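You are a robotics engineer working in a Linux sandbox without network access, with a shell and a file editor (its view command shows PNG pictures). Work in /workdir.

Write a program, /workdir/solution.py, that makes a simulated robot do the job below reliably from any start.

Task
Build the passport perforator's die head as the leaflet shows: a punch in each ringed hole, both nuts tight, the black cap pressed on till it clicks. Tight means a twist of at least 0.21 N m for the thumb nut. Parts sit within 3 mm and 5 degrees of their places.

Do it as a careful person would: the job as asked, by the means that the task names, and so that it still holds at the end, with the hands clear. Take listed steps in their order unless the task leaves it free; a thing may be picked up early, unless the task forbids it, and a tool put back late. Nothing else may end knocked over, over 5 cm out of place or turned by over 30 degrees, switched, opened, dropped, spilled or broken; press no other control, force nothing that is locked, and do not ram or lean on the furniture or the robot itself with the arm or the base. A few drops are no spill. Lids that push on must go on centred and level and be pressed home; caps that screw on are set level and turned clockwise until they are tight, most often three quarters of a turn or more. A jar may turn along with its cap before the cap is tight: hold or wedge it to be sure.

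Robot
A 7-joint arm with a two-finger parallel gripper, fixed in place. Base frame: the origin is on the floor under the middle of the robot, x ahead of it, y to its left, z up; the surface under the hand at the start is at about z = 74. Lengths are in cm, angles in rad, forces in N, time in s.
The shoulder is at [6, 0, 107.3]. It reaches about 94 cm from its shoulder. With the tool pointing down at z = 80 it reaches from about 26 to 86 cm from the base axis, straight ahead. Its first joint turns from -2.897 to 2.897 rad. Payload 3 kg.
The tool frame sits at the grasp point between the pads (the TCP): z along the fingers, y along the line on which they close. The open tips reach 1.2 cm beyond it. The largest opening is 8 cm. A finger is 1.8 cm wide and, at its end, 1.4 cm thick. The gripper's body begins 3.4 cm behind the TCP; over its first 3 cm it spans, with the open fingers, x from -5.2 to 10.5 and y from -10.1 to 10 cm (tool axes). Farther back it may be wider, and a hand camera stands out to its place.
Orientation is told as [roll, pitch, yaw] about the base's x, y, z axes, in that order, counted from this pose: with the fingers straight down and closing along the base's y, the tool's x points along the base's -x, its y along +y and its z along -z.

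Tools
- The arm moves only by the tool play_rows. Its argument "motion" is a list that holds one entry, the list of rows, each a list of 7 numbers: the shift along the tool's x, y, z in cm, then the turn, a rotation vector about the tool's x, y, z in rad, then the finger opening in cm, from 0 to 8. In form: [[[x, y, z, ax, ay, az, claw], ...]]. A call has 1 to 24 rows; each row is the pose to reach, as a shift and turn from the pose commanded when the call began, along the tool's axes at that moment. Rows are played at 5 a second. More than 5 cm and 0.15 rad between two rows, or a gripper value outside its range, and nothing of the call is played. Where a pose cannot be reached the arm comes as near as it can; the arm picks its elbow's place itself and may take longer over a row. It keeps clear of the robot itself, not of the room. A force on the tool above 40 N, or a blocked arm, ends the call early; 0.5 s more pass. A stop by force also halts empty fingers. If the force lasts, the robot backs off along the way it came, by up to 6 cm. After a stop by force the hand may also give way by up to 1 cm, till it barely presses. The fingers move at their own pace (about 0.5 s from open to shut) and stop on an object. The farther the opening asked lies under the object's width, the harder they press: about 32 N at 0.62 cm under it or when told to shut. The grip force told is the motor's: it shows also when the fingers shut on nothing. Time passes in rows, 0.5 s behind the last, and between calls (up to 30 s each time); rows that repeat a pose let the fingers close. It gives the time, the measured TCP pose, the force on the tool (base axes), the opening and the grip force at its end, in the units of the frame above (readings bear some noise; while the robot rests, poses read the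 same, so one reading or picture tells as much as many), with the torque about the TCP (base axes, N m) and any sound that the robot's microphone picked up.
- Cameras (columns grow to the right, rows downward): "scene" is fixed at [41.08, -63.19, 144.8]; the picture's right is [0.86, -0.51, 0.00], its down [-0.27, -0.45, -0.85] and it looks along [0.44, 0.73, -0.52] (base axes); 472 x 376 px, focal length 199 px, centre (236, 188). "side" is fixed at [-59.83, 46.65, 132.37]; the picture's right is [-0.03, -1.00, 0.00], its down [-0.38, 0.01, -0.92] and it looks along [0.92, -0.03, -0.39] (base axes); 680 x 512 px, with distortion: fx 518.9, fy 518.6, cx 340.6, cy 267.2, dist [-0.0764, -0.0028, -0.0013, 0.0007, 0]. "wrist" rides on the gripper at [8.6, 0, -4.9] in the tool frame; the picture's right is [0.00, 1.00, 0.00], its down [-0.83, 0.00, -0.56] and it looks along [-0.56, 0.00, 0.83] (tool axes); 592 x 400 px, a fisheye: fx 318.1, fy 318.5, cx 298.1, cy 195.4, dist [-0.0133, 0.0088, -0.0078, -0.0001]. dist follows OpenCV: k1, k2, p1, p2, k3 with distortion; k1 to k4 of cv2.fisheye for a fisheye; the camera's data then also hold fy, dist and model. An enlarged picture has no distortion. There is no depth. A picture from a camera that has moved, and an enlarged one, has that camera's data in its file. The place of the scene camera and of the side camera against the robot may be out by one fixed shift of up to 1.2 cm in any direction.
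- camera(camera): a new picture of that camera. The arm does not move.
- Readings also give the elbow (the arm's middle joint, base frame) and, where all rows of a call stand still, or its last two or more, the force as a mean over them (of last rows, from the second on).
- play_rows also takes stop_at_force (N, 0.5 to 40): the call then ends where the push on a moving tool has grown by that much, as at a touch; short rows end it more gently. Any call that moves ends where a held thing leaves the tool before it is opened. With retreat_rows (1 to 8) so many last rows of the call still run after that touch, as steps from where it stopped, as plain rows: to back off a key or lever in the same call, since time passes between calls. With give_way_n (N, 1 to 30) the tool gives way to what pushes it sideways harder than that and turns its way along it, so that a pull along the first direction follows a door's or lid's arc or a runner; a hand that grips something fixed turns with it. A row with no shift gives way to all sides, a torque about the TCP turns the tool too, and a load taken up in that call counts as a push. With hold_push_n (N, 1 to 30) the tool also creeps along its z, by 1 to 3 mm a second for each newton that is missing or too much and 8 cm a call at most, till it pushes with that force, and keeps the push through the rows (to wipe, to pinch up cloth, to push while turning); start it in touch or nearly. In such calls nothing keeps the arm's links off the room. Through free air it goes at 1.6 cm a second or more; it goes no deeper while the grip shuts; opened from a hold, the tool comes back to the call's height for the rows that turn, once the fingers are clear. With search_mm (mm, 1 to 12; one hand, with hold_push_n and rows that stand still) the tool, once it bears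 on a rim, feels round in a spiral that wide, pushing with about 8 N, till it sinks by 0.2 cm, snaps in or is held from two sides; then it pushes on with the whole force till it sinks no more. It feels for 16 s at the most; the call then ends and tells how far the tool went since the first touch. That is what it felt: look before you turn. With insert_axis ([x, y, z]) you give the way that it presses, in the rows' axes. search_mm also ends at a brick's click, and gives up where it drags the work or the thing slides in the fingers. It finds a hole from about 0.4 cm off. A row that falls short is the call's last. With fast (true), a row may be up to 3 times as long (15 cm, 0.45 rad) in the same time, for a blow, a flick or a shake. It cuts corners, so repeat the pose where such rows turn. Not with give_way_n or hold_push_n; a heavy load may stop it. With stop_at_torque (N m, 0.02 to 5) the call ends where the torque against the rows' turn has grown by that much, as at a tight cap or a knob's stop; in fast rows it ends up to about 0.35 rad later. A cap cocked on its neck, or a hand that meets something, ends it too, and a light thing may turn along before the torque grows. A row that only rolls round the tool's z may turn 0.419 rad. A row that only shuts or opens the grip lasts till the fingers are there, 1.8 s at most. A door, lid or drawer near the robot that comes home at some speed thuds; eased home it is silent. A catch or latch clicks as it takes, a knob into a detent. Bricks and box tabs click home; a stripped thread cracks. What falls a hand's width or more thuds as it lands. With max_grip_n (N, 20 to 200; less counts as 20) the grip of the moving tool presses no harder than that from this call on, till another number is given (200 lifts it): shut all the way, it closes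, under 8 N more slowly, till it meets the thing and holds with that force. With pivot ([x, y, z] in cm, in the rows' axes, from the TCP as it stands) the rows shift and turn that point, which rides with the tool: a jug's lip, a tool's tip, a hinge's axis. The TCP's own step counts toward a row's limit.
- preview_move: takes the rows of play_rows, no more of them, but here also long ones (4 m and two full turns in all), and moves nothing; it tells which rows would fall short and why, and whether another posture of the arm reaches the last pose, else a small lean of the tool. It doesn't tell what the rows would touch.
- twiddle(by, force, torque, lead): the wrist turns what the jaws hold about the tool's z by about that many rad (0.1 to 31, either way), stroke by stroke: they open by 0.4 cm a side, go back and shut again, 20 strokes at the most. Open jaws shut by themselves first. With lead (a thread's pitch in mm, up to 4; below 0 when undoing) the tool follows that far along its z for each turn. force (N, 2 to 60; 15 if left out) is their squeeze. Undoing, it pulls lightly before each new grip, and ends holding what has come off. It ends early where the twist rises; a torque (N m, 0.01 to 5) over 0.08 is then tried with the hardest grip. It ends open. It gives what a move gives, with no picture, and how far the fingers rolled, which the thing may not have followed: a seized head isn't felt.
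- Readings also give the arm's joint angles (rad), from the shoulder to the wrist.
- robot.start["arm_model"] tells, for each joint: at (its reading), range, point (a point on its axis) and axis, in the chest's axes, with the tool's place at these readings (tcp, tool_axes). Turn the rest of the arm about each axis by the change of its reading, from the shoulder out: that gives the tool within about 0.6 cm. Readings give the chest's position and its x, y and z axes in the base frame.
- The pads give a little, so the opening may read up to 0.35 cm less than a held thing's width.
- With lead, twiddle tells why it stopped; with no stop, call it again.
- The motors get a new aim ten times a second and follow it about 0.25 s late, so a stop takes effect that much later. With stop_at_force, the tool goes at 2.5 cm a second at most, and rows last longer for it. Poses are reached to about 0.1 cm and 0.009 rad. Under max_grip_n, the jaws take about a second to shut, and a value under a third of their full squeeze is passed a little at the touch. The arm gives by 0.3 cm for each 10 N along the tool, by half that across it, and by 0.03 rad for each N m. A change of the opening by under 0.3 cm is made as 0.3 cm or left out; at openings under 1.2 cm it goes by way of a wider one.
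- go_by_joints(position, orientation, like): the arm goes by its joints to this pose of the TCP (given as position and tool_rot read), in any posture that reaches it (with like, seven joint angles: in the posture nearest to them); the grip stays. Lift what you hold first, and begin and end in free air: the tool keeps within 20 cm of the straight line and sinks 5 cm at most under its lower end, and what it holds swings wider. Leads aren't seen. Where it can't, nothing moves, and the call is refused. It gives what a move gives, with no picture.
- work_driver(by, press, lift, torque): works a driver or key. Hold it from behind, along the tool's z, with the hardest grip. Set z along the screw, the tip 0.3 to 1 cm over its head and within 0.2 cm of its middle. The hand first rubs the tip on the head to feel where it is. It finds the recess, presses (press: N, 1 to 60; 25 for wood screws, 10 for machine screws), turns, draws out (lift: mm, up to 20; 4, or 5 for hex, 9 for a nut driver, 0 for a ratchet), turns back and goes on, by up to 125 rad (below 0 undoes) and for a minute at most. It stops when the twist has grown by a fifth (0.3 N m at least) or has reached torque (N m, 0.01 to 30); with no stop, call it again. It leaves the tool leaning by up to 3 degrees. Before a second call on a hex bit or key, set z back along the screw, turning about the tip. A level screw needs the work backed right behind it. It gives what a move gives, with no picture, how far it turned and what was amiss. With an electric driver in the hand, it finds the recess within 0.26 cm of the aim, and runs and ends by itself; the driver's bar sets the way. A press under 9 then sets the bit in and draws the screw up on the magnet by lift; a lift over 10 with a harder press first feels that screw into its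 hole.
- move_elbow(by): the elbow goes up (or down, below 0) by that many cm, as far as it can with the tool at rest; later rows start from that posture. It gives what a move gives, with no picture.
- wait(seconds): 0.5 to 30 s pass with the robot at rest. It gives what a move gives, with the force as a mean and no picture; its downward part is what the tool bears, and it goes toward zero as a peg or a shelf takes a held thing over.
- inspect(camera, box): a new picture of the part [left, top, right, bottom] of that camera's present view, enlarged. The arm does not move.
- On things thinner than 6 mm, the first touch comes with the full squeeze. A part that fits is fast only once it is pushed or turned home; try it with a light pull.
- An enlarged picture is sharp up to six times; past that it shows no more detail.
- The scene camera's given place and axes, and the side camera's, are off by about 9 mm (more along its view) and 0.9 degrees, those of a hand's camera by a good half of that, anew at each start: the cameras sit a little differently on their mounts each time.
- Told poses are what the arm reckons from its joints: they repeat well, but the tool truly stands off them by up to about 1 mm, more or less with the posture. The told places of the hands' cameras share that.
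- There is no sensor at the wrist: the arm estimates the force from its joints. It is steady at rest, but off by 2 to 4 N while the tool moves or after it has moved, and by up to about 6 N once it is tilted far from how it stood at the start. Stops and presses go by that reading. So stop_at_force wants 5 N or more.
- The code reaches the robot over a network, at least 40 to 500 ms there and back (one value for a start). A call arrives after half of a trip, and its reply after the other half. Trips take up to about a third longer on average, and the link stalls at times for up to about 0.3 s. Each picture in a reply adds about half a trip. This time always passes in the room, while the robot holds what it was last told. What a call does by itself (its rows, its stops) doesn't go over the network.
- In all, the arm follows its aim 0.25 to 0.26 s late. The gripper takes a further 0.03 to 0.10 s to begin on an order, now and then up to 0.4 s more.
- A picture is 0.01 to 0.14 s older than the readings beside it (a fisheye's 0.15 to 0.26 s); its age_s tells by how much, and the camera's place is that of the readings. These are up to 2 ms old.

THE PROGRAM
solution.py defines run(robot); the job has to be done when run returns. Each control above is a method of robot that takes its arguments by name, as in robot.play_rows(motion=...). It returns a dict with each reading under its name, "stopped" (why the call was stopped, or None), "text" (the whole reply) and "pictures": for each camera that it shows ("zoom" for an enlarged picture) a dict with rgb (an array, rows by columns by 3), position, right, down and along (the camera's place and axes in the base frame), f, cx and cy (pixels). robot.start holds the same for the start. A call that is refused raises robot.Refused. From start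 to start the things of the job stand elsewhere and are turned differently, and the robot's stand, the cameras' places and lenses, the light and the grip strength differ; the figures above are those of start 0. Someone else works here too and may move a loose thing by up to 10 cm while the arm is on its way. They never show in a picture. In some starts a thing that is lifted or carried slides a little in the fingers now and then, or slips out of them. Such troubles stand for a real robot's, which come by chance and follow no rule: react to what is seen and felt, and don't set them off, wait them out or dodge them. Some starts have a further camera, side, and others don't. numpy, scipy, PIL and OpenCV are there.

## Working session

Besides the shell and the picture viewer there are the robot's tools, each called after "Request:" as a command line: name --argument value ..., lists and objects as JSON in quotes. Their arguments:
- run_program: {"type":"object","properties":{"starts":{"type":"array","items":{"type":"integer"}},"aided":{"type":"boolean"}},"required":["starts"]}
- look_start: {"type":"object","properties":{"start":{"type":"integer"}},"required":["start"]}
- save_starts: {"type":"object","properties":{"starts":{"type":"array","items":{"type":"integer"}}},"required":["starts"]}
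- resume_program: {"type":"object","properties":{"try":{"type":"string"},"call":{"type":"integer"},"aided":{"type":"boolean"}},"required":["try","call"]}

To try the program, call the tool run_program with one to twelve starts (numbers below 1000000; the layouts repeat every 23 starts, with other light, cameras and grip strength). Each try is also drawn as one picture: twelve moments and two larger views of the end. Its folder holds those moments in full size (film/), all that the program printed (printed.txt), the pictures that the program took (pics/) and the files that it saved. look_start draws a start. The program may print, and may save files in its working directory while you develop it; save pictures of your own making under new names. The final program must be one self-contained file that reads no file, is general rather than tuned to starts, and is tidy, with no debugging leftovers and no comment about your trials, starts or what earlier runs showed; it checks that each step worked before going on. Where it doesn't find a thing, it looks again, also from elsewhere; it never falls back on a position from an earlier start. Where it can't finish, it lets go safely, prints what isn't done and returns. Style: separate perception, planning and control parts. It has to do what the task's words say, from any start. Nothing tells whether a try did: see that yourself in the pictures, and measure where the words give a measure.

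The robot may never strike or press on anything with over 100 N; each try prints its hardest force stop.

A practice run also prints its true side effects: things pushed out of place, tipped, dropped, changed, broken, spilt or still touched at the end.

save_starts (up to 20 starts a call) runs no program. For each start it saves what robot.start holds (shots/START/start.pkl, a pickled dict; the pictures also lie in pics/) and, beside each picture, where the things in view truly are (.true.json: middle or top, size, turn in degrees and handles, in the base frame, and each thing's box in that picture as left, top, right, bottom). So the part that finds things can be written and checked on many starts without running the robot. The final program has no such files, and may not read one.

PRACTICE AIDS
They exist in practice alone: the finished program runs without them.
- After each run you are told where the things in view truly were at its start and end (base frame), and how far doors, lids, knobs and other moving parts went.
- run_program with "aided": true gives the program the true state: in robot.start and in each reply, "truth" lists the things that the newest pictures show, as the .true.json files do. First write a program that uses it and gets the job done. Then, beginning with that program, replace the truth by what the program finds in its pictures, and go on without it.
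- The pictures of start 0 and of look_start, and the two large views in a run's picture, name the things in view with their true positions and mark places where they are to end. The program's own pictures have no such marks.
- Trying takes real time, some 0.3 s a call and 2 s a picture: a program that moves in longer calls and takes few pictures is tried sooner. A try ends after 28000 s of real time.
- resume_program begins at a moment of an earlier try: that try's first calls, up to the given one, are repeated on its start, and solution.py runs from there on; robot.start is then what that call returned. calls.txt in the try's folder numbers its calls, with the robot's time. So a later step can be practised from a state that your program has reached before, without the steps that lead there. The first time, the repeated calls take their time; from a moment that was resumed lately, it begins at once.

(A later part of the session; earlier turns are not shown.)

```bash
cd /workdir && ls && ls src dev tmp | head -150 && wc -l src/* && cat dev/cfg.json
```

```text
dev
pics
runs
shots
solution.py
src
start0
tmp
dev:
__pycache__
build.sh
calls.py
cfg.json
corpus.py
data.py
ed.py
lib.py
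m0.py
pic.py
pics.py
rec.py
slips.py
stops.py
sum.sh
tr.sh
wrap.py
x1.py
xlib.py

src:
00_head.py
10_geometry.py
20_parts.py
30_views.py
35_fit.py
37_calib.py
40_detect.py
45_scene.py
50_kinematics.py
55_plan.py
60_arm.py
70_job.py

tmp:
F.pkl
P.pkl
__pycache__
a.png
b.png
b_0.11.png
b_0.13.png
b_0.92.png
c1.py
c10.py
c11.py
c2.py
c3.py
c4.py
c5.py
c6.py
c7.py
c8.py
c9.py
cal0.pkl
cal1.pkl
cal10.pkl
cal11.pkl
cal12.pkl
cal13.pkl
cal14.pkl
cal15.pkl
cal16.pkl
cal17.pkl
cal18.pkl
cal19.pkl
cal2.pkl
cal20.pkl
cal21.pkl
cal22.pkl
cal3.pkl
cal4.pkl
cal5.pkl
cal6.pkl
cal7.pkl
cal8.pkl
cal9.pkl
cap.png
collect.py
e1.py
e10.py
e2.py
e3.py
e4.py
e5.py
e6.py
e7.py
e8.py
e9.py
f0.png
f1.pkl
f1.png
f1.py
f12.png
f14.png
f15.png
f17.png
f2.pkl
f2.py
f20.png
f21.png
f3.png
f3.py
f4.png
f4.py
g1.py
h1.py
holes1.pkl
holes1.pkl.out
holes2.pkl
holes2.pkl.out
lay.py
mont.py
nut.png
o1
o1.txt
o2
o2.txt
o3.txt
p1.py
p1o.py
p2.py
p3.py
p4.py
p5.py
p6.py
p7.py
p8.py
p9.py
posts.pkl
punch.png
punchset.pkl
q.py
s1.py
s2.py
s3.py
scene0.pkl
scene1.pkl
scene10.pkl
scene11.pkl
scene12.pkl
scene13.pkl
scene14.pkl
scene15.pkl
scene16.pkl
scene17.pkl
scene18.pkl
scene19.pkl
scene2.pkl
     6 src/00_head.py
   111 src/10_geometry.py
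   305 src/20_parts.py
   109 src/30_views.py
   171 src/35_fit.py
    72 src/37_calib.py
    99 src/40_detect.py
   323 src/45_scene.py
    86 src/50_kinematics.py
   340 src/55_plan.py
   129 src/60_arm.py
   524 src/70_job.py
  2275 total
{}
```

```bash
cd /workdir && cat src/55_plan*
```

```text
ROUND_GRIPS = {SPRING: [(1.9, 2.0), (0.6, 2.0)], PUNCH: [(3.3, 1.3)], NUT: [(1.05, 2.8)], CAP: [(1.05, 2.8)],
               BACKING_PLATE: [(1.33, 1.6)]}
FINGER_ROOM = 1.0
LEAST_DOWN = 0.3


@dataclass
class Grasp:
    """A hand pose at a part, and the part's width there; in a rough grasp the part may turn between the pads."""
    tool: Pose
    width: float
    rough: bool = False

    def fits(self, gap):
        """Whether fingers that have shut to this gap hold the part."""
        return (0.25 if self.rough else self.width - 0.4) < gap < self.width + 0.3


@dataclass
class Load:
    """A part in the hand; the grip is its pose in the tool's frame, and misses count how often it didn't go home."""
    thing: Thing
    grip: Pose
    width: float
    misses: int = 0


@dataclass
class Placing:
    """A pose for the load, and how far over it the fingers have to let go."""
    goal: Pose
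    drop: float


def cheapest(options, further_cost):
    """Of (cost, option) pairs, the best with the further cost added, and its whole cost."""
    best, least = None, np.inf
    for cost, option in sorted(options, key=lambda pair: pair[0]):
        if cost >= least - 0.15:
            break
        cost += further_cost(option)
        if cost < least:
            best, least = option, cost
    return best, least


def slant_cost(axes):
    """A cost for a hand that doesn't point down, the more so with the camera low."""
    if axes[2, 2] > -LEAST_DOWN or axes[2, 0] < -0.65:
        return np.inf
    return np.arccos(min(1, -axes[2, 2])) * 2.2 + 1.2 * max(0, -axes[2, 0]) + 2 * abs(axes[2, 1])


def round_grasps(thing):
    """Grasps across a round part, with their costs; a plate is taken by its shank only at need."""
    first = np.arctan2(thing.pose.R[2, 1], thing.pose.R[2, 0])
    standing = abs(thing.pose.R[2, 2]) > 0.9
    rolls = (0, -0.15, 0.15) if standing and thing.shape in (SPRING, NUT, CAP) else (0,)
    for yaw, pitch, roll in itertools.product(first + np.arange(24) * np.pi / 12, np.arange(48) * np.pi / 24, rolls):
        axes = hand_axes(yaw, pitch, roll)
        world = thing.pose.R @ axes
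        if slant_cost(world) == np.inf or abs(world[2, 1]) > 0.45:
            continue
        asides = (0, 0.45 * np.sign(world[2, 0])) if abs(world[2, 0]) > 0.2 else (0,)
        for (height, width), depth, aside in itertools.product(ROUND_GRIPS[thing.shape], (0.4, 0.6, 0.8, 1.05), asides):
            cost = slant_cost(world) + 8 * abs(roll) + depth + 2 * abs(aside) + 4 * (thing.shape in PLATES)
            yield cost, Grasp(thing.pose @ Pose(height * UP - axes @ (-aside, 0, depth), axes), width)


def rough_grasps(thing):
    """Grasps from any side, to take a small part out from between others, with their costs."""
    cloud, axis = thing.cloud(), thing.pose.R[:, 2]
    first = np.arctan2(axis[1], axis[0])
    for skew, pitch in itertools.product(np.arange(24) * np.pi / 12, np.arange(-0.6, 0.61, 0.2)):
        axes, ahead = hand_axes(first + skew, pitch), hand_axes(first + skew)[:, 0]
        lowest = cloud[:, 2].min() + 1.2 * np.cos(pitch) + 0.9 * abs(np.sin(pitch))
        for aside, lift in itertools.product(np.arange(-1.6, 1.61, 0.4), (0.08, 0.3, 0.6)):
            tool = Pose((*(thing.middle + aside * ahead - 0.7 * axes[:, 2])[:2], lowest + lift), axes)
            x, y, z = tool.inverse()(cloud).T
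            between, pinched = y[abs(x) < 1.0], y[(abs(x) < 0.75) & (z < 1.0)]
            if len(pinched) > 0.08 * len(y) and np.ptp(pinched) > 0.8 * np.ptp(between):
                cost = 9 + slant_cost(axes) - 3 * len(pinched) / len(y) + 1.5 * abs(np.sin(2 * skew)) * np.hypot(*axis[:2])
                yield cost, Grasp(tool.shifted(axes[:, 1] * (between.min() + between.max()) / 2), np.ptp(between), rough=True)


def flat_grasps(thing):
    """Grasps across a plate's width, with their costs; the hand may be more upright than the plate."""
    thickness = thing.shape.solids[0].high[2]
    slant = np.arcsin(thing.pose.R[2, 1])
    rolls = np.linspace(0, -slant, int(abs(slant) / 0.045) + 1)
    for end, pitch, roll in itertools.product((0, np.pi), np.arange(-0.75, 0.76, 0.15), rolls):
        axes = turn((roll, 0, 0)) @ hand_axes(end, pitch)
        tips = 1.2 * np.cos(pitch) + 0.9 * abs(np.sin(pitch)) - PLATE_WIDTH / 2 * abs(np.sin(roll))
        for along, bite in itertools.product(np.arange(-6.5, 6.6, 0.5), {thickness - 0.13, 0.47, 0.36, 0.27}):
            cost = 1.5 * abs(pitch) + 4 * abs(roll) + 0.12 * along ** 2 + 0.6 / bite
            yield cost, Grasp(thing.pose @ Pose((along, 0, thickness - bite + tips), axes), PLATE_WIDTH)


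def face_grasps(thing):
    """Grasps by the faces of a plate that stands on a long edge, with their costs."""
    thickness, upper = thing.shape.solids[0].high[2], np.sign(thing.pose.R[2, 1])
    for end, pitch, roll in itertools.product((0, np.pi), (-0.3, 0, 0.3), np.arange(-0.45, 0.46, 0.15)):
        axes = turn((roll - upper * np.pi / 2, 0, 0)) @ hand_axes(end, pitch)
        for along, depth in itertools.product(range(-6, 7), (-0.3, 0.2, 0.7)):
            cost = slant_cost(thing.pose.R @ axes) + 4 * abs(roll) + 0.12 * along ** 2 + 3 - depth
            yield cost, Grasp(thing.pose @ Pose((along, upper * (PLATE_WIDTH / 2 - depth), thickness / 2), axes), thickness)


def grasps(thing, rough=False):
    """All grasps of a part, with their costs; the rough ones only if asked for."""
    families = [round_grasps] * (thing.shape in ROUND_GRIPS) + ([rough_grasps] * rough if thing.shape.round else [flat_grasps, face_grasps])
    return [(cost, grasp) for family in families for cost, grasp in family(thing) if grasp.tool.R[2, 2] < -LEAST_DOWN]


def squeezed(grip, shape):
    """The grip once the pads have squared and centred the part."""
    axis = grip.R[:, 2]
    squared = unit(axis * ([0, 1, 0] if abs(axis[1]) > 0.7 else [1, 0, 1]))
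    grip = Pose(R=turn(np.cross(axis, squared))) @ grip
    return grip.shifted([0, -grip(UP * shape.height / 2)[1], 0])


def box_gaps(boxes, points):
    """The distance of each point (a column) from the nearest box."""
    squares = [(np.maximum(np.maximum(box.low[:, None] - points, points - box.high[:, None]), 0) ** 2).sum(0) for box in boxes]
    return np.sqrt(np.min(squares, axis=0))


BODY_BOXES = [box.grown(0.25) for box in HAND_BOXES]
BODY_CORNERS = np.vstack([box.corners() for box in BODY_BOXES])


def hand_height(tool, gap, load=None):
    """How far the hand, with its load if given, is over the table."""
    x, y, z = abs(tool.R[2])
    lowest = min((BODY_CORNERS @ tool.R[2]).min(), -0.9 * x - (gap / 2 + 1.45) * y - 1.2 * z)
    if load:
        lowest = min(lowest, (load.grip(load.thing.shape.cloud) @ tool.R[2]).min())
    return tool.p[2] + lowest - TABLE


class Planner:
    """Finds hand poses and paths that the arm reaches and that keep clear of the given things."""

    HOVER = 6.0
    SHUT_FINGER = finger_boxes(0)[1::2]

    def __init__(self, kinematics, things, start):
        self.kinematics, self.things, self.start = kinematics, things, start
        clouds = [thing.pose(LEAFLET.solids[0].grown(0.4).surface(1.2)) if thing.shape is LEAFLET else thing.cloud() for thing in things]
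        self.points = np.ascontiguousarray(np.vstack(clouds).T)
        self.tree = cKDTree(self.points.T)

    def clearance(self, tool, gap, enough):
        """The least room between the hand and any thing, as far as it is less than enough."""
        x, y, z = local = tool.R.T @ (self.points - tool.p[:, None])
        np.abs(y, out=y)
        by_body = (z < enough - 3.1) & (y < enough + 10.7) & (x > -5.8 - enough) & (x < enough + 11.7)
        by_fingers = (z < enough + 1.2) & (y < enough + gap / 2 + 2.8) & (abs(x) < enough + 1.1)
        return min(box_gaps(BODY_BOXES, local[:, by_body]).min(initial=enough),
                   box_gaps(self.SHUT_FINGER, local[:, by_fingers] - [[0], [gap / 2], [0]]).min(initial=enough))

    def load_clearance(self, tool, load, enough):
        local = (tool @ load.grip).inverse()(self.points.T)
        near = local[abs(local).max(1) < load.thing.shape.radius + load.thing.shape.height + enough]
        return min(solid.distance(near).min(initial=enough) for solid in load.thing.shape.solids)

    def room(self, tool, gap, load, enough=2.2):
        """The least room round the hand and its load, if it has one."""
        return min(self.clearance(tool, gap, enough), self.load_clearance(tool, load, enough) if load else enough)

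    def strain(self, tool):
        """A cost for the arm's posture; infinite where it doesn't reach or the forearm comes near anything."""
        joints = self.kinematics.solve(tool)
        if joints is None:
            return np.inf
        forearm = np.linspace(*self.kinematics.forward(joints)[1][[3, 5]], 6)
        if forearm[:, 2].min() < TABLE + 9 or self.tree.query(forearm, distance_upper_bound=7.8)[0].min() < np.inf:
            return np.inf
        stretch = ramp(joints[3], 0.95, self.kinematics.ELBOW_BEND)
        return 0.8 * stretch + 0.5 * ramp(abs(joints[2]), 0.2, 0.9) + 0.5 * ramp(abs(joints[4]), 0.5, 2.0)

    def travel(self, tool):
        return 0.06 * abs(self.kinematics.spin(tool) - self.kinematics.spin(self.start))

    def descent_cost(self, tool, gap, rise):
        """A cost for coming straight down to a pose; infinite where that can't be done."""
        height = hand_height(tool, gap)
        if height < 0.04 or (room := self.clearance(tool, gap, 0.8)) < 0.06:
            return np.inf
        room = min(room, *(self.clearance(tool.raised(lift), gap, 0.8) for lift in (1.2, rise / 2, rise)))
        if room < 0.06 or (strain := self.strain(tool)) == np.inf:
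            return np.inf
        return 0.25 / room - 0.25 / 0.8 + 2 * ramp(height, 0.11, 0.04) + strain + self.strain(tool.raised(rise)) / 2

    def grasp(self, thing, use_cost, failed=(), rough=False):
        """The best grasp, or None, and its cost; use_cost rates a load for what follows, and failed hand poses count against it."""
        options = [(cost + self.travel(grasp.tool) + sum(grasp.tool.distance(pose) + 3 * grasp.tool.angle(pose) < 1.5 for pose in failed), grasp)
                   for cost, grasp in grasps(thing, rough)]
        uses, least_gap = {}, 0.12 if thing.shape.round else 0.25

        def further_cost(grasp):
            grip = grasp.tool.inverse() @ thing.pose
            gap = grasp.width + FINGER_ROOM
            kind = tuple(np.round([*grip.p, *grip.R[:, 2], 0 if thing.shape.round else grip.R[0, 0]], 2))
            if uses.get(kind) == np.inf or (cost := self.descent_cost(grasp.tool, gap, self.HOVER)) == np.inf:
                return np.inf
            if kind not in uses:
                passed = np.vstack([grip(thing.shape.cloud) - lift * grasp.tool.R[2] for lift in (0, 0.7, 1.4)])
                fits = box_gaps(finger_boxes(gap)[:2] + BODY_BOXES[:4], passed.T).min() > least_gap
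                uses[kind] = use_cost(Load(thing, grip, grasp.width)) if fits else np.inf
            return cost + uses[kind]

        return cheapest(options, further_cost)

    def placing(self, load, goals, entry, most_drop):
        """The best way to bring the load straight down to one of the goals, or None, and its cost."""
        back = load.grip.inverse()
        costs = [(slant_cost(goal.R @ back.R) + self.travel(goal @ back), goal) for goal in goals]
        options = [(cost + 0.5 * drop, Placing(goal, drop)) for cost, goal in costs for drop in np.arange(0, most_drop + 0.01, 0.15)]
        return cheapest(options, lambda placing: self.descent_cost((placing.goal @ back).raised(placing.drop),
                                                                   load.width + FINGER_ROOM, entry - placing.drop + 2.5))

    def stowings(self, load, spots):
        """Ways to set the load down on the spots, the most upright first: each with its tilt and the pose in which it then rests."""
        shape = load.thing.shape
        extras = (0,) if shape is PUNCH else (0, 0.22) if shape.round else (0, 0.25, 1.15)
        for rest, extra in itertools.product([0, *RESTING_TILTS.get(shape, [])], extras):
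            yaws = np.arange(0, 2 * np.pi, np.pi / 4 if shape.round else np.pi) if rest + extra else [0]
            for spot, yaw in itertools.product(spots, yaws):
                placing, _ = self.placing(load, alike(spot @ resting(shape, rest + extra, yaw), shape, 24), 3.5, 0.6)
                if placing:
                    yield rest + extra, placing, spot @ resting(shape, rest, yaw)

    def slides(self, plate, table):
        """Shifts that bring a plate to where it lies flat and can be grasped, with their costs; small things may be pushed aside."""
        flat = Thing(plate.shape, Pose.level(*plate.middle[:2], TABLE, plate.pose.yaw))
        handiest = [grasp.tool for _, grasp in sorted(flat_grasps(flat), key=lambda option: option[0])[:80:2]]
        for heading in flat.pose.yaw + np.arange(16) * np.pi / 8:
            met = set()
            for length in np.arange(1.0, 14.1):
                shift = length * turn(heading * UP)[:, 0]
                met |= {thing for thing in self.things if thing.reached(plate.pose(plate.shape.core) + shift, 0.15)}
                if not all(thing.shape.round for thing in met) or table.inset(flat.cloud() + shift) < 0:
                    break
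                if not any(thing.reached(flat.cloud() + shift, -0.2) for thing in self.things if thing not in met) and any(
                        self.descent_cost(tool.shifted(shift), PLATE_WIDTH + 2 * FINGER_ROOM, self.HOVER) < np.inf for tool in handiest):
                    yield 0.2 * length + 2 * len(met), shift
                    break

    def dragging(self, plate, table):
        """The best way to drag a plate free with the shut fingers on it, or None: their pose and the shift."""
        cloud = plate.cloud()
        top = cloud[np.linalg.norm((cloud - plate.middle)[:, :2], axis=1) < 1.3][:, 2].max()
        touches = [Pose((*plate.middle[:2], top), hand_axes(plate.pose.yaw + yaw, pitch)) @ Pose(-1.3 * UP)
                   for yaw in np.arange(8) * np.pi / 4 for pitch in (0, -0.25, 0.25, -0.5, 0.5)]
        options = [(cost + slant_cost(tool.R), (tool, shift)) for cost, shift in self.slides(plate, table) for tool in touches]

        def further_cost(option):
            tool, shift = option
            sunken = shift + (TABLE + plate.shape.height - top) * UP
            return sum(self.descent_cost(tool.shifted(way), 0, self.HOVER) for way in (0, shift / 2, sunken)) / 3

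        return cheapest(options, further_cost)[0]

    def route(self, end, gap, load=None):
        """Poses from the start to the end, clear of everything; or None."""
        direct = self.arch(self.start, end, gap, load)
        if direct:
            return direct
        first, last = (self.sidestep(pose, gap, load) for pose in (self.start, end))
        middle = self.arch(first, last, gap, load)
        return middle and straight(self.start, first) + middle + straight(last, end)

    def sidestep(self, pose, gap, load):
        """A pose to which the hand can go straight from this one, and that has the most room over it."""
        needed = min(self.room(pose, gap, load), 1.0) - 0.1

        def cost(near):
            if self.strain(near) == np.inf or any(self.room(step, gap, load) < needed for step in straight(pose, near, 1.0)):
                return np.inf
            return 0.05 * pose.distance(near) - min(self.room(near.raised(lift), gap, load) for lift in range(0, 19, 3))

        return min([pose, *(pose.shifted(shift) for reach in (3, 6, 10) for shift in circle(reach, 0, count=10)[0])], key=cost)

    def arch(self, start, end, gap, load):
        """Poses from one to another that go up, over or round everything, and down; or None."""
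        kinematics = self.kinematics
        first, last = kinematics.polar(start), kinematics.polar(end)
        lowest = max(pose.p[2] + 5.0 - hand_height(pose, gap, load) for pose in (start, end))
        level, widest = max(first[2], last[2], lowest), max(first[0], last[0])
        ends = [(pose, min(self.room(pose, gap, load), 1.0) - 0.1) for pose in (start, end)]

        def passable(pose):
            needed = min(2.2, *(0.8 * end_room + 0.25 * pose.distance(near) for near, end_room in ends))
            return self.room(pose, gap, load) >= needed and hand_height(pose, gap, load) > 0.5

        def via(polar, rise, pull, righted):
            radius, bearing, _, spin, *slant = polar
            turned = [np.clip(spin, kinematics.low[6], kinematics.high[6])] if righted else [spin, *slant]
            return kinematics.from_polar(max(min(radius, widest - pull), 38 + righted), bearing, level + rise, *turned)

        for detour in sorted(itertools.product((0, 2, 5, 9, 15, 24), (0, 6, 13, 21, 30), (0, 7)), key=sum):
            vias = [via(first, *detour), via(last, *detour)]
            legs = [(a, b) for a, b in zip([start, *vias], [*vias, end]) if a.distance(b) + a.angle(b) > 0.01]
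            path = [pose for a, b in legs for pose in kinematics.sweep(a, b) + [b]] or [end]
            if all(map(passable, path)) and all(self.strain(pose) < np.inf for pose in vias + path[1::3]):
                return path
        return None

    def headroom(self, joints, goal, gap, load):
        """How far the hand has to go up before the arm may change from one posture to another; None if that doesn't help."""
        path = [self.kinematics.forward(between)[0] for between in np.linspace(joints, goal, 8)]
        for lift in (0, 3, 6, 10, 15):
            if all(self.room(pose.raised(lift), gap, load) > 1.8 and hand_height(pose.raised(lift), gap, load) > 1.8 for pose in path):
                return lift
        return None

    def viewpoints(self, centre, distance, gap):
        """Hand poses from which the camera sees a place from several sides."""
        poses = []
        for spin, lean in ((-3.0, 0.15), (-1.5, 0.4), (0.0, 0.45), (1.4, 0.35)):
            axes = hand_axes(self.kinematics.bearing(centre) - spin, CAMERA_SLANT - lean)
            pose = Pose(centre - axes @ (CAMERA_PLACE + distance * CAMERA_AHEAD), axes)
            inward = unit((self.kinematics.points[0] - centre) * [1, 1, 0])
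            nearby = (pose.shifted(inward * pull + UP * rise) for pull, rise in ((0, 0), (-8, 0), (7, 3), (14, 6), (21, 9)))
            poses += itertools.islice((p for p in nearby if self.strain(p) < 0.8 and self.clearance(p, gap, 2.0) > 1.9), 1)
        return poses if self.kinematics.spin(self.start) < -0.8 else poses[::-1]

    def free_spots(self, shape, table, near):
        """Level poses on the table with room round them for a part and the fingers, the handiest first."""
        outline = shape.bounds.grown(2.5).surface(1.5)
        outline = outline[outline[:, 2] == outline[:, 2].min()]
        taken = cKDTree(self.points[:2].T)
        bearings = self.kinematics.bearing(near) + np.arange(-1.2, 1.21, 0.06)
        yaws = (0,) if shape.round else np.arange(4) * np.pi / 4
        spots = [Pose.level(*self.kinematics.from_polar(radius, bearing, 0, 0).p[:2], TABLE, bearing + yaw)
                 for radius in range(42, 75, 4) for bearing in bearings for yaw in yaws]
        spots.sort(key=lambda spot: np.linalg.norm(spot.p - near))
        return (spot for spot in spots if table.inset(spot(outline)) > 0 and taken.query(spot(outline)[:, :2])[0].min() > 1.2)
```

```bash
cd /workdir && cat src/70_job* | head -270
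```

```text
class Handler:
    """Looks round, travels, picks parts up and sets them down."""

    SURVEY_HEIGHT = TABLE + 30.5
    SURVEY_RINGS = ((42, 0.0, 0.25), (58, -1.5, 0.35), (68, -3.0, 0.45))
    SURVEY_STEP = 0.37

    def __init__(self, robot):
        self.arm = Arm(robot)
        self.eye = Eye(robot, self.arm)
        self.kinematics = Kinematics(robot.start)
        self.scene = Scene()
        self.middle_bearing = self.kinematics.bearing(self.arm.aim.p)
        self.failed_grasps, self.suspects, self.sweeps = [], [], 0

    def planner(self, *but):
        return Planner(self.kinematics, self.scene.others(*but), self.arm.aim)

    def go(self, pose, claw=None):
        """Travels to a pose, clear of all things, and keeps the elbow up."""
        claw = self.arm.claw if claw is None else claw
        for _ in range(3):
            path = self.planner().route(pose, max(claw, self.arm.gap), self.arm.load)
            if path is None:
                raise Mishap("there is no free way")
            arrived = self.arm.play(path + [pose], claw)
            if self.arm.stopped:
                raise Mishap(f"the arm was stopped on its way ({self.arm.stopped})", self.arm.pose.p)
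            self.lift_elbow(0.45 if arrived else 0.1)
            if arrived:
                return
        raise Mishap("the arm doesn't get there")

    def lift_elbow(self, slack):
        """Brings the arm back to its elbow-up posture, from high enough for the hand's dip on the way."""
        here = self.arm.aim
        joints = self.kinematics.solve(here)
        if joints is None or abs(joints - self.arm.joints).max() < slack:
            return
        lift = self.planner().headroom(self.arm.joints, joints, self.arm.gap, self.arm.load)
        if lift == 0:
            self.arm.swing(here, joints)
        elif lift and self.kinematics.solve(here.raised(lift)) is not None:
            self.arm.move(here.raised(lift))
            self.arm.swing(here.raised(lift), joints)
            self.arm.move(here)

    def lookout(self, pose, points, shifts):
        """The pose, shifted as little as needed for the camera to see the points past the load."""
        planner, load = self.planner(), self.arm.load

        def cost(tool):
            room = planner.room(tool, self.arm.gap, load, 1.0)
            shown = Outlook(tool, self.arm.gap, self.eye.mount, load).shows(points).mean()
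            return planner.strain(tool) + 0.05 * tool.distance(pose) - 3 * shown - 5 * room

        return min((pose.shifted(shift) for shift in shifts), key=cost)

    def ring_views(self, ring, bearings):
        """Views from high up along an arc round the shoulder, from the nearer end on."""
        radius, spin, pitch = ring
        here = self.kinematics.bearing(self.arm.aim.p)
        views = []
        for bearing in sorted((b for b in bearings if abs(b) < 2.5), reverse=here > np.mean(bearings)):
            pose = self.kinematics.from_polar(radius, bearing, self.SURVEY_HEIGHT, spin, pitch)
            if self.arm.swing(pose, self.kinematics.solve(pose)):
                views.append(self.eye.view())
        return views

    def stagger(self):
        """The share of a step by which a sweep is shifted, so that each looks from other places."""
        self.sweeps += 1
        return 0.38 * (self.sweeps - 1) % 1

    def survey(self):
        """Finds with a first sweep which way the things on the table lie, then each of them."""
        swept = self.middle_bearing + self.SURVEY_STEP * (np.arange(-2, 3) + self.stagger())
        views = self.ring_views(self.SURVEY_RINGS[0], swept)
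        spots = [spot for spot in calibrate(self.eye.mount, views) if abs(spot[2] - TABLE - 12) < 16 and 35 < np.hypot(*spot[:2]) < 100]
        if len(spots) > 10:
            self.middle_bearing = np.percentile([self.kinematics.bearing(spot) for spot in spots], (5, 95)).mean()
        bearings = self.middle_bearing + self.SURVEY_STEP * np.arange(-2.5, 3)
        further = [b for b in bearings if abs(swept - b).min() > 0.6 * self.SURVEY_STEP]
        views += self.ring_views(self.SURVEY_RINGS[0], further) if further else []
        for ring in self.SURVEY_RINGS[1:]:
            views += self.ring_views(ring, bearings)
        corners = np.array([self.kinematics.from_polar(radius, self.middle_bearing + bearing, 0, 0).p[:2]
                            for radius in (24, 100) for bearing in np.linspace(-1.3, 1.3, 9)])
        self.scene.survey(views, corners.min(0), corners.max(0))

    def look_round(self, place, radius=16.0, closely=False):
        """Looks at a place from several sides and brings the scene up to date there."""
        centre = np.array([*place[:2], TABLE + 1])
        views = []
        for pose in self.planner().viewpoints(centre, 1.7 * radius, 8.0):
            if self.arm.load:
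                pose = self.lookout(pose, centre + circle(radius / 2, 0)[0], circle(12, 0, count=8)[0].tolist() + [0 * UP])
            self.go(pose, None if self.arm.load else 8.0)
            views.append(self.eye.view())
            if closely:
                views.append(self.eye.close_up(place, 4.5))
        if views:
            self.scene.revise(views, centre, radius)

    def look_at_stack(self):
        self.look_round(self.scene.stack()[0].pose.p, 12.0)

    def follow_hint(self):
        """Looks closely at a place where a missing part may have shown, if there is one."""
        hinted = [shape for shape in self.scene.parts_missing() if shape in self.scene.hints]
        if hinted:
            self.look_round(self.scene.hints.pop(hinted[0]), 12.0, closely=True)

    def search_table(self):
        """Looks over the whole table for what is missing, each time from other places."""
        bearings = self.middle_bearing + self.SURVEY_STEP * (np.arange(-3, 3) + self.stagger())
        self.go(self.kinematics.from_polar(50, self.kinematics.bearing(self.arm.aim.p), self.SURVEY_HEIGHT, -1.0, 0.3), 8.0)
        views = [view for ring in self.SURVEY_RINGS for view in self.ring_views(ring, bearings)]
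        self.scene.revise(views, self.kinematics.from_polar(45, self.middle_bearing, TABLE, 0).p, 55)

    def check_place(self, target):
        """Makes sure by a view from here that the target, and the things round it, are still in their places."""
        views = [self.eye.view()]
        neighbours = [thing for thing in self.scene.near(target.middle, 14)
                      if thing not in (target, *self.suspects) and self.scene.in_sight(thing, views)]
        gone = [thing for thing in neighbours if not self.scene.still_there(thing, views)]
        self.suspects += gone
        if target.shape.round and target.pose.tilt > 0.05:
            views.append(self.eye.close_up(target.middle, 3.5))
        if gone or not self.scene.track(target, views, usual_doubt(target.shape, target.pose) / 2):
            raise Mishap(f"things have moved round the {target.shape.name}", target.middle)

    def pick(self, thing, use_cost, rough=False):
        """Takes a thing up; False if there is no way to grasp it."""
        seen_from = None
        for _ in range(4):
            grasp, _ = self.planner(thing).grasp(thing, use_cost, self.failed_grasps, rough)
            if grasp is None:
                return False
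            hover = grasp.tool.raised(Planner.HOVER)
            if seen_from and seen_from.distance(hover) < 2.5 and seen_from.angle(hover) < 0.6:
                break
            self.failed_grasps.append(grasp.tool)
            self.go(hover, grasp.width + FINGER_ROOM)
            self.failed_grasps.pop()
            self.check_place(thing)
            seen_from = hover
        self.failed_grasps.append(grasp.tool)
        self.take(thing, grasp)
        self.failed_grasps.pop()
        self.arm.move(hover)
        return True

    def take(self, thing, grasp):
        """Comes down round a thing from just above, and shuts the fingers on it."""
        hover = grasp.tool.raised(Planner.HOVER)
        self.arm.move(hover, grasp.width + FINGER_ROOM)
        if not self.arm.descend(grasp.tool.raised(-0.05 * (grasp.width == PLATE_WIDTH)), 0.5):
            raise Mishap(f"the fingers didn't get down round the {thing.shape.name}", thing.middle)
        self.arm.set_fingers(0.0)
        if not grasp.fits(self.arm.gap):
            raise Mishap(f"the fingers didn't shut on the {thing.shape.name}", thing.middle)
        self.arm.load = Load(thing, self.arm.pose.inverse() @ thing.pose, min(grasp.width, self.arm.gap + 0.4))
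        self.scene.take(thing)

    def drag_free(self, plate):
        """Drags a plate away from what it leans on or lies against, if there is a way, and looks where it is then."""
        way = self.planner(plate).dragging(plate, self.scene.table)
        if way is None:
            raise Mishap(f"the {plate.shape.name} can't be grasped", plate.middle)
        tool, shift = way
        self.go(tool.raised(Planner.HOVER), 0.0)
        self.arm.feel(tool.raised(-1.0), 0.25)
        self.arm.wipe(shift, 14)
        self.arm.move(self.arm.aim.raised(Planner.HOVER))
        self.look_round(plate.middle + shift)

    def track_load(self, views):
        """Finds from views how the load sits in the fingers; False if it doesn't show there."""
        load, tool = self.arm.load, self.arm.pose
        square = squeezed(load.grip, load.thing.shape)
        guesses = [(square, (0.12, 0.03, 0.12, 0.01, 0.04, 0.01)), (load.grip, (0.12, 0.05, 0.12, 0.03, 0.04, 0.01)),
                   (square, (0.4, 0.04, 0.4, 0.03, 0.2, 0.03))]
        if load.thing.shape is NUT:
            guesses.append((turned_over(square, NUT), guesses[0][1]))
        views = [view.but(carried=[]) for view in views]
        matcher = Matcher(load.thing.shape, views, self.scene.things, tool.R, tool.R @ (0.4 * UP - square.p))
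        pose, rating = matcher.best([matcher.fit(tool @ grip, doubt)[0] for grip, doubt in guesses])
        if rating > LEAST_RATING:
            load.grip = tool.inverse() @ pose
        return rating > LEAST_RATING

    def release(self, rise):
        """Lets go of the load where it is and draws the hand up."""
        load, self.arm.load = self.arm.load, None
        load.thing.pose = self.arm.pose @ load.grip
        self.scene.put(load.thing)
        self.arm.set_fingers(load.width + FINGER_ROOM)
        self.arm.move(self.arm.aim.raised(rise))

    def free_spots(self, thing, near):
        return list(itertools.islice(self.planner(thing).free_spots(thing.shape, self.scene.table, near), 0, 40, 8))

    def stowing_cost(self, thing):
        """A function that rates a load of this thing by how upright it can be set down."""
        planner, spots = self.planner(thing), self.free_spots(thing, thing.middle)[:1]
        return lambda load: next((3 * tilt for tilt, *_ in planner.stowings(load, spots)), np.inf)

    def set_aside(self, use_cost=None):
        """Puts the load on a free spot of the table, if it can be so that a grasp for its use is then possible."""
        load, planner = self.arm.load, self.planner()
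        self.track_load([self.eye.view()])
        ways = list(itertools.islice(planner.stowings(load, self.free_spots(load.thing, self.arm.pose.p)), 12))
        if not ways:
            raise Mishap(f"there is no free spot for the {load.thing.shape.name}")
        handy = (way for way in ways if use_cost and planner.grasp(Thing(load.thing.shape, way[2]), use_cost)[0])
        _, placing, rest = next(handy, ways[0])
        tool = (placing.goal @ load.grip.inverse()).raised(placing.drop)
        self.go(tool.raised(Planner.HOVER))
        self.arm.descend(tool, 0.3)
        self.release(Planner.HOVER)
        load.thing.pose = rest

    def let_go(self):
        """Sets the load on a free spot or, failing that, on whatever is under it."""
        try:
            self.set_aside()
        except Mishap:
            if self.arm.load and not self.arm.lost_load():
                height = hand_height(self.arm.pose, self.arm.gap, self.arm.load)
                self.arm.descend(self.arm.aim.raised(0.1 - height))
                self.release(Planner.HOVER)

    def get_clear(self):
        """Lets go of what isn't a load, and lifts the hand out from between the things."""
        if self.arm.lost_load():
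            self.arm.load, self.scene.held = None, []
        if not self.arm.load and self.arm.claw == 0:
            self.arm.set_fingers(min(8.0, self.arm.gap + FINGER_ROOM))
        low = hand_height(self.arm.pose, self.arm.gap, self.arm.load)
        self.arm.play(straight(self.arm.aim, self.arm.aim.raised(np.clip(POST_TOP + 1.5 - low, 0.5, 10))))

    def recover(self, place):
        """Gets the hand clear after a mishap, and looks ever more widely for what has changed."""
        place = self.arm.pose.p if self.arm.lost_load() else place
        self.get_clear()
        if not self.scene.stack():
            return
        if place is not None:
            self.look_round(place)
        for look in (self.follow_hint, self.look_at_stack, self.follow_hint, self.search_table, self.follow_hint):
            if self.scene.parts_missing() and not self.arm.load:
                look()


class Job:
    """Builds the die head step by step."""

    PITCH = 0.125
    NUT_GRIP = 30
    TRIES = 8

    def __init__(self, robot):
        self.hand = Handler(robot)
        self.arm, self.eye, self.scene = self.hand.arm, self.hand.eye, self.hand.scene
        self.refused = robot.Refused

    def steps(self):
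        """The leaflet's steps in their order: what is done, and how."""
        seats = [(f"seat a {seat.shape.name}", partial(self.fill, seat)) for seat in SEATS]
```

```bash
cd /workdir && cat src/70_job* | tail -n +271
```

```text
        nuts = [(f"{verb} a thumb nut", partial(action, seat))
                for verb, action in (("run down", self.run_down), ("tighten", self.tighten))
                for seat in SEATS if seat.shape is NUT]
        return [("find the parts", self.find_parts), *seats[:-1], *nuts, seats[-1], ("press the cap home", self.press_cap)]

    def run(self):
        steps = self.steps()
        try:
            while steps:
                self.persist(steps[0][1])
                steps.pop(0)
        except Exception as trouble:
            left = ", ".join(f"{name} ({count}x)" for name, count in Counter(name for name, _ in steps).items())
            print(f"Stopped: {trouble}. Not done: {left}.")
        else:
            print("The die head is built.")
        self.stand_clear()

    def persist(self, step):
        """Tries a step till it works, with a recovery after each mishap."""
        trouble = None
        for _ in range(self.TRIES):
            try:
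                if trouble:
                    self.hand.recover(trouble.place)
                return step()
            except Mishap as mishap:
                trouble = mishap
        raise trouble

    def stand_clear(self):
        """Puts down what the hand still holds and lifts it away."""
        try:
            self.hand.get_clear()
            if self.arm.load:
                self.hand.let_go()
            self.arm.move(self.arm.aim.raised(np.clip(TABLE + 22 - self.arm.aim.p[2], 0, 12)))
        except (Mishap, self.refused) as trouble:
            print(f"The hand isn't clear: {trouble}.")

    def find_parts(self):
        self.hand.survey()
        if not self.scene.all(SHOE) or len(self.scene.parts_missing()) > 3:
            raise Mishap("the parts aren't in sight")

    def base(self, shape):
        return next(thing for thing in self.scene.stack() if thing.shape is shape)

    def placing(self, seat, planner, load, turns=36):
        return planner.placing(load, alike(seat.pose(self.base(seat.base)), seat.shape, turns), seat.entry, seat.drop)

    def seat_cost(self, seat, planner):
        """A function that rates a load for the seat."""
        return lambda load: self.placing(seat, planner, load, 12)[1]

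    def fetch(self, seat):
        """Takes up a part for the seat, first one that has landed on the stack; False if room had to be made for it first."""
        parts = sorted(self.scene.loose(seat.shape), key=lambda part: -self.hand.kinematics.polar(part.pose)[0])
        if not parts:
            raise Mishap(f"no loose {seat.shape.name} is in sight")
        strays = [part for part in parts if part.middle[2] > TABLE + 2.5]
        if self.pick_any(strays, seat):
            return True
        if any(map(self.make_room, strays)):
            return False
        if self.pick_any([part for part in parts if part not in strays], seat):
            return True
        if seat.shape.round:
            raise Mishap(f"the {seat.shape.name} can't be grasped", parts[0].middle)
        self.hand.drag_free(parts[0])
        return False

    def make_room(self, stray):
        """Takes out the seated punch that is nearest to a stray part and sets it aside; False if there is none to take."""
        def gap(punch):
            return np.linalg.norm(stray.cloud() - punch.pose(UP * PUNCH.height), axis=1).min()

        for punch in sorted((part for part in self.scene.top() if part.shape is PUNCH), key=gap):
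            if gap(punch) < 3.0 and self.hand.pick(punch, self.hand.stowing_cost(punch)):
                self.hand.set_aside()
                return True
        return False

    def pick_any(self, parts, seat):
        """Takes up one of the parts with a grasp that suits the seat, or else with one that lets it be set down more handily."""
        return (any(self.hand.pick(part, self.seat_cost(seat, self.hand.planner(part))) for part in parts)
                or any(self.hand.pick(part, self.hand.stowing_cost(part), rough=True) for part in parts))

    def fill(self, last):
        """Sees to it that a seat, and each seat before it, has its part; gives that of the last."""
        seats = SEATS[:SEATS.index(last) + 1]
        for _ in range(16):
            parts = {seat: self.scene.occupant(seat) for seat in SEATS if seat in seats or seat.shape is last.shape}
            empty = [seat for seat in seats if parts[seat] is None]
            if not empty:
                return parts[last]
            if self.arm.load and self.arm.load.thing.shape is not empty[0].shape:
                self.hand.set_aside()
            if self.arm.load or self.fetch(empty[0]):
                self.deliver(empty[0])
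        raise Mishap(f"no grasp of the {last.shape.name} suits its seat")

    def deliver(self, seat):
        """Puts the load on the seat or, if it can't go there as it is held, sets it down for a better grasp."""
        part, placing = self.arm.load.thing, self.arm.load.misses < 2 and self.sight(seat)
        if placing:
            self.insert(seat, placing)
            self.confirm(seat, part)
        else:
            self.hand.set_aside(self.seat_cost(seat, self.hand.planner()))

    def sight(self, seat):
        """Brings the load over the seat and measures both; gives the placing, or None if the grasp doesn't suit."""
        load, base = self.arm.load, self.base(seat.base)
        for _ in range(3):
            placing, _ = self.placing(seat, self.hand.planner(), load)
            if placing is None:
                return None
            hover = (placing.goal @ load.grip.inverse()).raised(seat.entry + 1.6)
            self.hand.go(hover if seat.shape.round else self.plate_lookout(hover))
            on_base = base.pose.inverse() @ placing.goal
            views = [self.eye.view()]
            if seat.shape.round:
                views.append(self.eye.close_up(seat.pose(base).p + (seat.entry + 1.6) * UP, 3.2))
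            if not self.hand.track_load(views):
                load.misses += 1
                raise Mishap(f"the {seat.shape.name} doesn't show in the fingers")
            if not self.scene.track_stack(views, base):
                raise Mishap("the stack isn't in its place", base.middle)
            if not self.scene.check_top(views):
                self.hand.set_aside()
                raise Mishap("a part has left its seat", base.middle)
            placing, _ = self.hand.planner().placing(load, [base.pose @ on_base], seat.entry, seat.drop)
            if placing and (placing.goal @ load.grip.inverse()).angle(hover) < 0.15:
                return placing
        return None

    def plate_lookout(self, hover):
        """A pose near the hover from which the plate hides neither the posts nor the parts it is to lie on."""
        shoe = self.base(SHOE).pose
        posts = [shoe(circle(0.7, z, x)[0]) for x in POSTS for z in (POST_TOP - 1, POST_TOP)]
        below = [part.middle + circle(0.7, 1.0)[0] for part in self.scene.top()]
        shifts = [side * reach * shoe.R[:, 1] for side in (-1, 1) for reach in (4.5, 6, 7.5, 9, 10.5)]
        return self.hand.lookout(hover, np.vstack(posts + below), shifts)

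    def insert(self, seat, placing):
        """Lowers the load into the seat and lets go; a plate first comes to rest there, if the fingers reach that far."""
        tool = placing.goal @ self.arm.load.grip.inverse()
        lowest = tool.p[2] + (placing.drop or (0.05 if seat.shape.round else -0.12))
        self.arm.move(tool.raised(seat.entry + 1.6))
        self.arm.line_up(tool.raised(seat.entry + 0.3))
        for reach in (0.18, 0.18, 0.35, 0):
            self.arm.feel(Pose((*self.arm.aim.p[:2], lowest), self.arm.aim.R), 0.25)
            if self.arm.pose.p[2] - tool.p[2] - placing.drop < 0.3:
                if seat.shape is BACKING_PLATE:
                    self.arm.wiggle(0.15)  # One end may hang on the shoulder that the posts have just over this seat.
                return self.hand.release(max(4.0, seat.entry - placing.drop))
            if reach:
                self.arm.wiggle(reach)
        self.arm.load.misses += 1
        raise Mishap(f"the {seat.shape.name} doesn't go home")

    def confirm(self, seat, part):
        """Checks by a view that the part has come to rest in its seat."""
        base = self.base(seat.base)
        part.pose = min(alike(seat.pose(base), part.shape), key=part.pose.angle)
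        self.scene.seated.append(part)
        views = [self.eye.view()]
        self.scene.track_stack(views)
        pose = self.scene.locate(part, views, (0.04, 0.04, 0.3, 0.01, 0.01, 0.005))
        if pose is None or pose.distance(part.pose) > 0.35 or not seat.holds(Thing(part.shape, pose), base):
            self.scene.seated.remove(part)
            raise Mishap(f"the {part.shape.name} isn't in its seat", base.middle)
        if not self.scene.check_top(views):
            raise Mishap("a part has left its seat", base.middle)

    def over_nut(self, nut, spin, rise=0.0):
        return Pose(nut.pose.p + (1.55 + rise) * UP, hand_axes(self.hand.kinematics.bearing(nut.pose.p) - spin))

    def gauge(self, nut):
        """Looks at a nut from above it; tells how far it has yet to go down."""
        self.hand.go(self.over_nut(nut, self.hand.kinematics.spin(self.arm.aim), 4.0), 3.8)
        views = [self.eye.view(), self.eye.close_up(nut.middle, 3.0)]
        plate = self.base(BACKING_PLATE)
        if not self.scene.track_stack(views) or not self.scene.track(nut, views, (0.02, 0.02, 0.25, 0, 0, 0)):
            raise Mishap("the thumb nut doesn't show on its post", nut.middle)
        return plate.pose.inverse()(nut.pose.p)[2] - 0.6

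    def strokes(self, nut, angle):
        """Turns a nut clockwise by the angle, stroke by stroke, following it down."""
        kinematics = self.hand.kinematics
        offset = self.arm.joints[6] - kinematics.spin(self.arm.pose)
        low, high = kinematics.low[6] - offset + 0.25, kinematics.high[6] - offset - 0.25
        count = int(angle / (high - low)) + 1
        stroke = angle / count
        low = np.clip(kinematics.spin(self.arm.aim), low, high - stroke)
        self.hand.go(self.over_nut(nut, low, 3.0), 3.8)
        if not self.arm.descend(self.over_nut(nut, low)):
            raise Mishap("the fingers didn't get down round the thumb nut")
        spins = np.linspace(low, low + stroke, int(stroke / 0.4) + 2)
        for number in range(count):
            if number:
                self.arm.play([self.over_nut(nut, spin) for spin in spins[::-1]], 3.8)
            sink = (spins - low) * self.PITCH / (2 * np.pi)
            path = [self.over_nut(nut, spin, -depth) for spin, depth in zip(spins, sink)]
            if not self.arm.play(path, 0.0, max_grip_n=self.NUT_GRIP):
                raise Mishap(f"turning the thumb nut was stopped ({self.arm.stopped})")
            nut.pose = nut.pose.raised(-sink[-1])
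        self.arm.set_fingers(3.8)

    def run_down(self, seat):
        """Screws a nut down to just over the plate, so that neither nut tips the plate."""
        nut = self.fill(seat)
        for _ in range(3):
            height = self.gauge(nut)
            if height < 0.22:
                return
            self.strokes(nut, (height - 0.08) / self.PITCH * 2 * np.pi)
        raise Mishap("the thumb nut doesn't run down")

    def tighten(self, seat):
        """Turns a nut till the twist has risen, then once more with the full grip."""
        nut = self.fill(seat)
        self.gauge(nut)
        if not self.arm.descend(self.over_nut(nut, self.hand.kinematics.spin(self.arm.aim))):
            raise Mishap("the fingers didn't get down round the thumb nut")
        for _ in range(2):
            self.arm.twiddle(by=12.0, lead=10 * self.PITCH, torque=0.26)
            if self.arm.stopped:
                break
        self.gauge(nut)
        self.strokes(nut, 2.0)
        if self.gauge(nut) > 0.25:
            raise Mishap("the thumb nut isn't down on the plate")

    def press_cap(self):
        """Presses on the cap with the shut fingers, ever harder till it clicks."""
        cap = self.fill(SEATS[-1])
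        spin = self.hand.kinematics.spin(self.arm.aim)
        top = Pose(cap.pose.p + (CAP.height + 1.2) * UP, hand_axes(self.hand.kinematics.bearing(cap.pose.p) - spin))
        self.hand.go(top.raised(2.5), 0.0)
        self.arm.sounds.clear()
        for force in (20, 28, 36):
            self.arm.move(top.raised(0.5))
            self.arm.feel(top.raised(-1.6), 0.1, force)
            if self.arm.sounds:
                break
        self.arm.move(top.raised(4.0))
        if not self.arm.sounds:
            raise Mishap("the cap doesn't click")


def run(robot):
    Job(robot).run()
```

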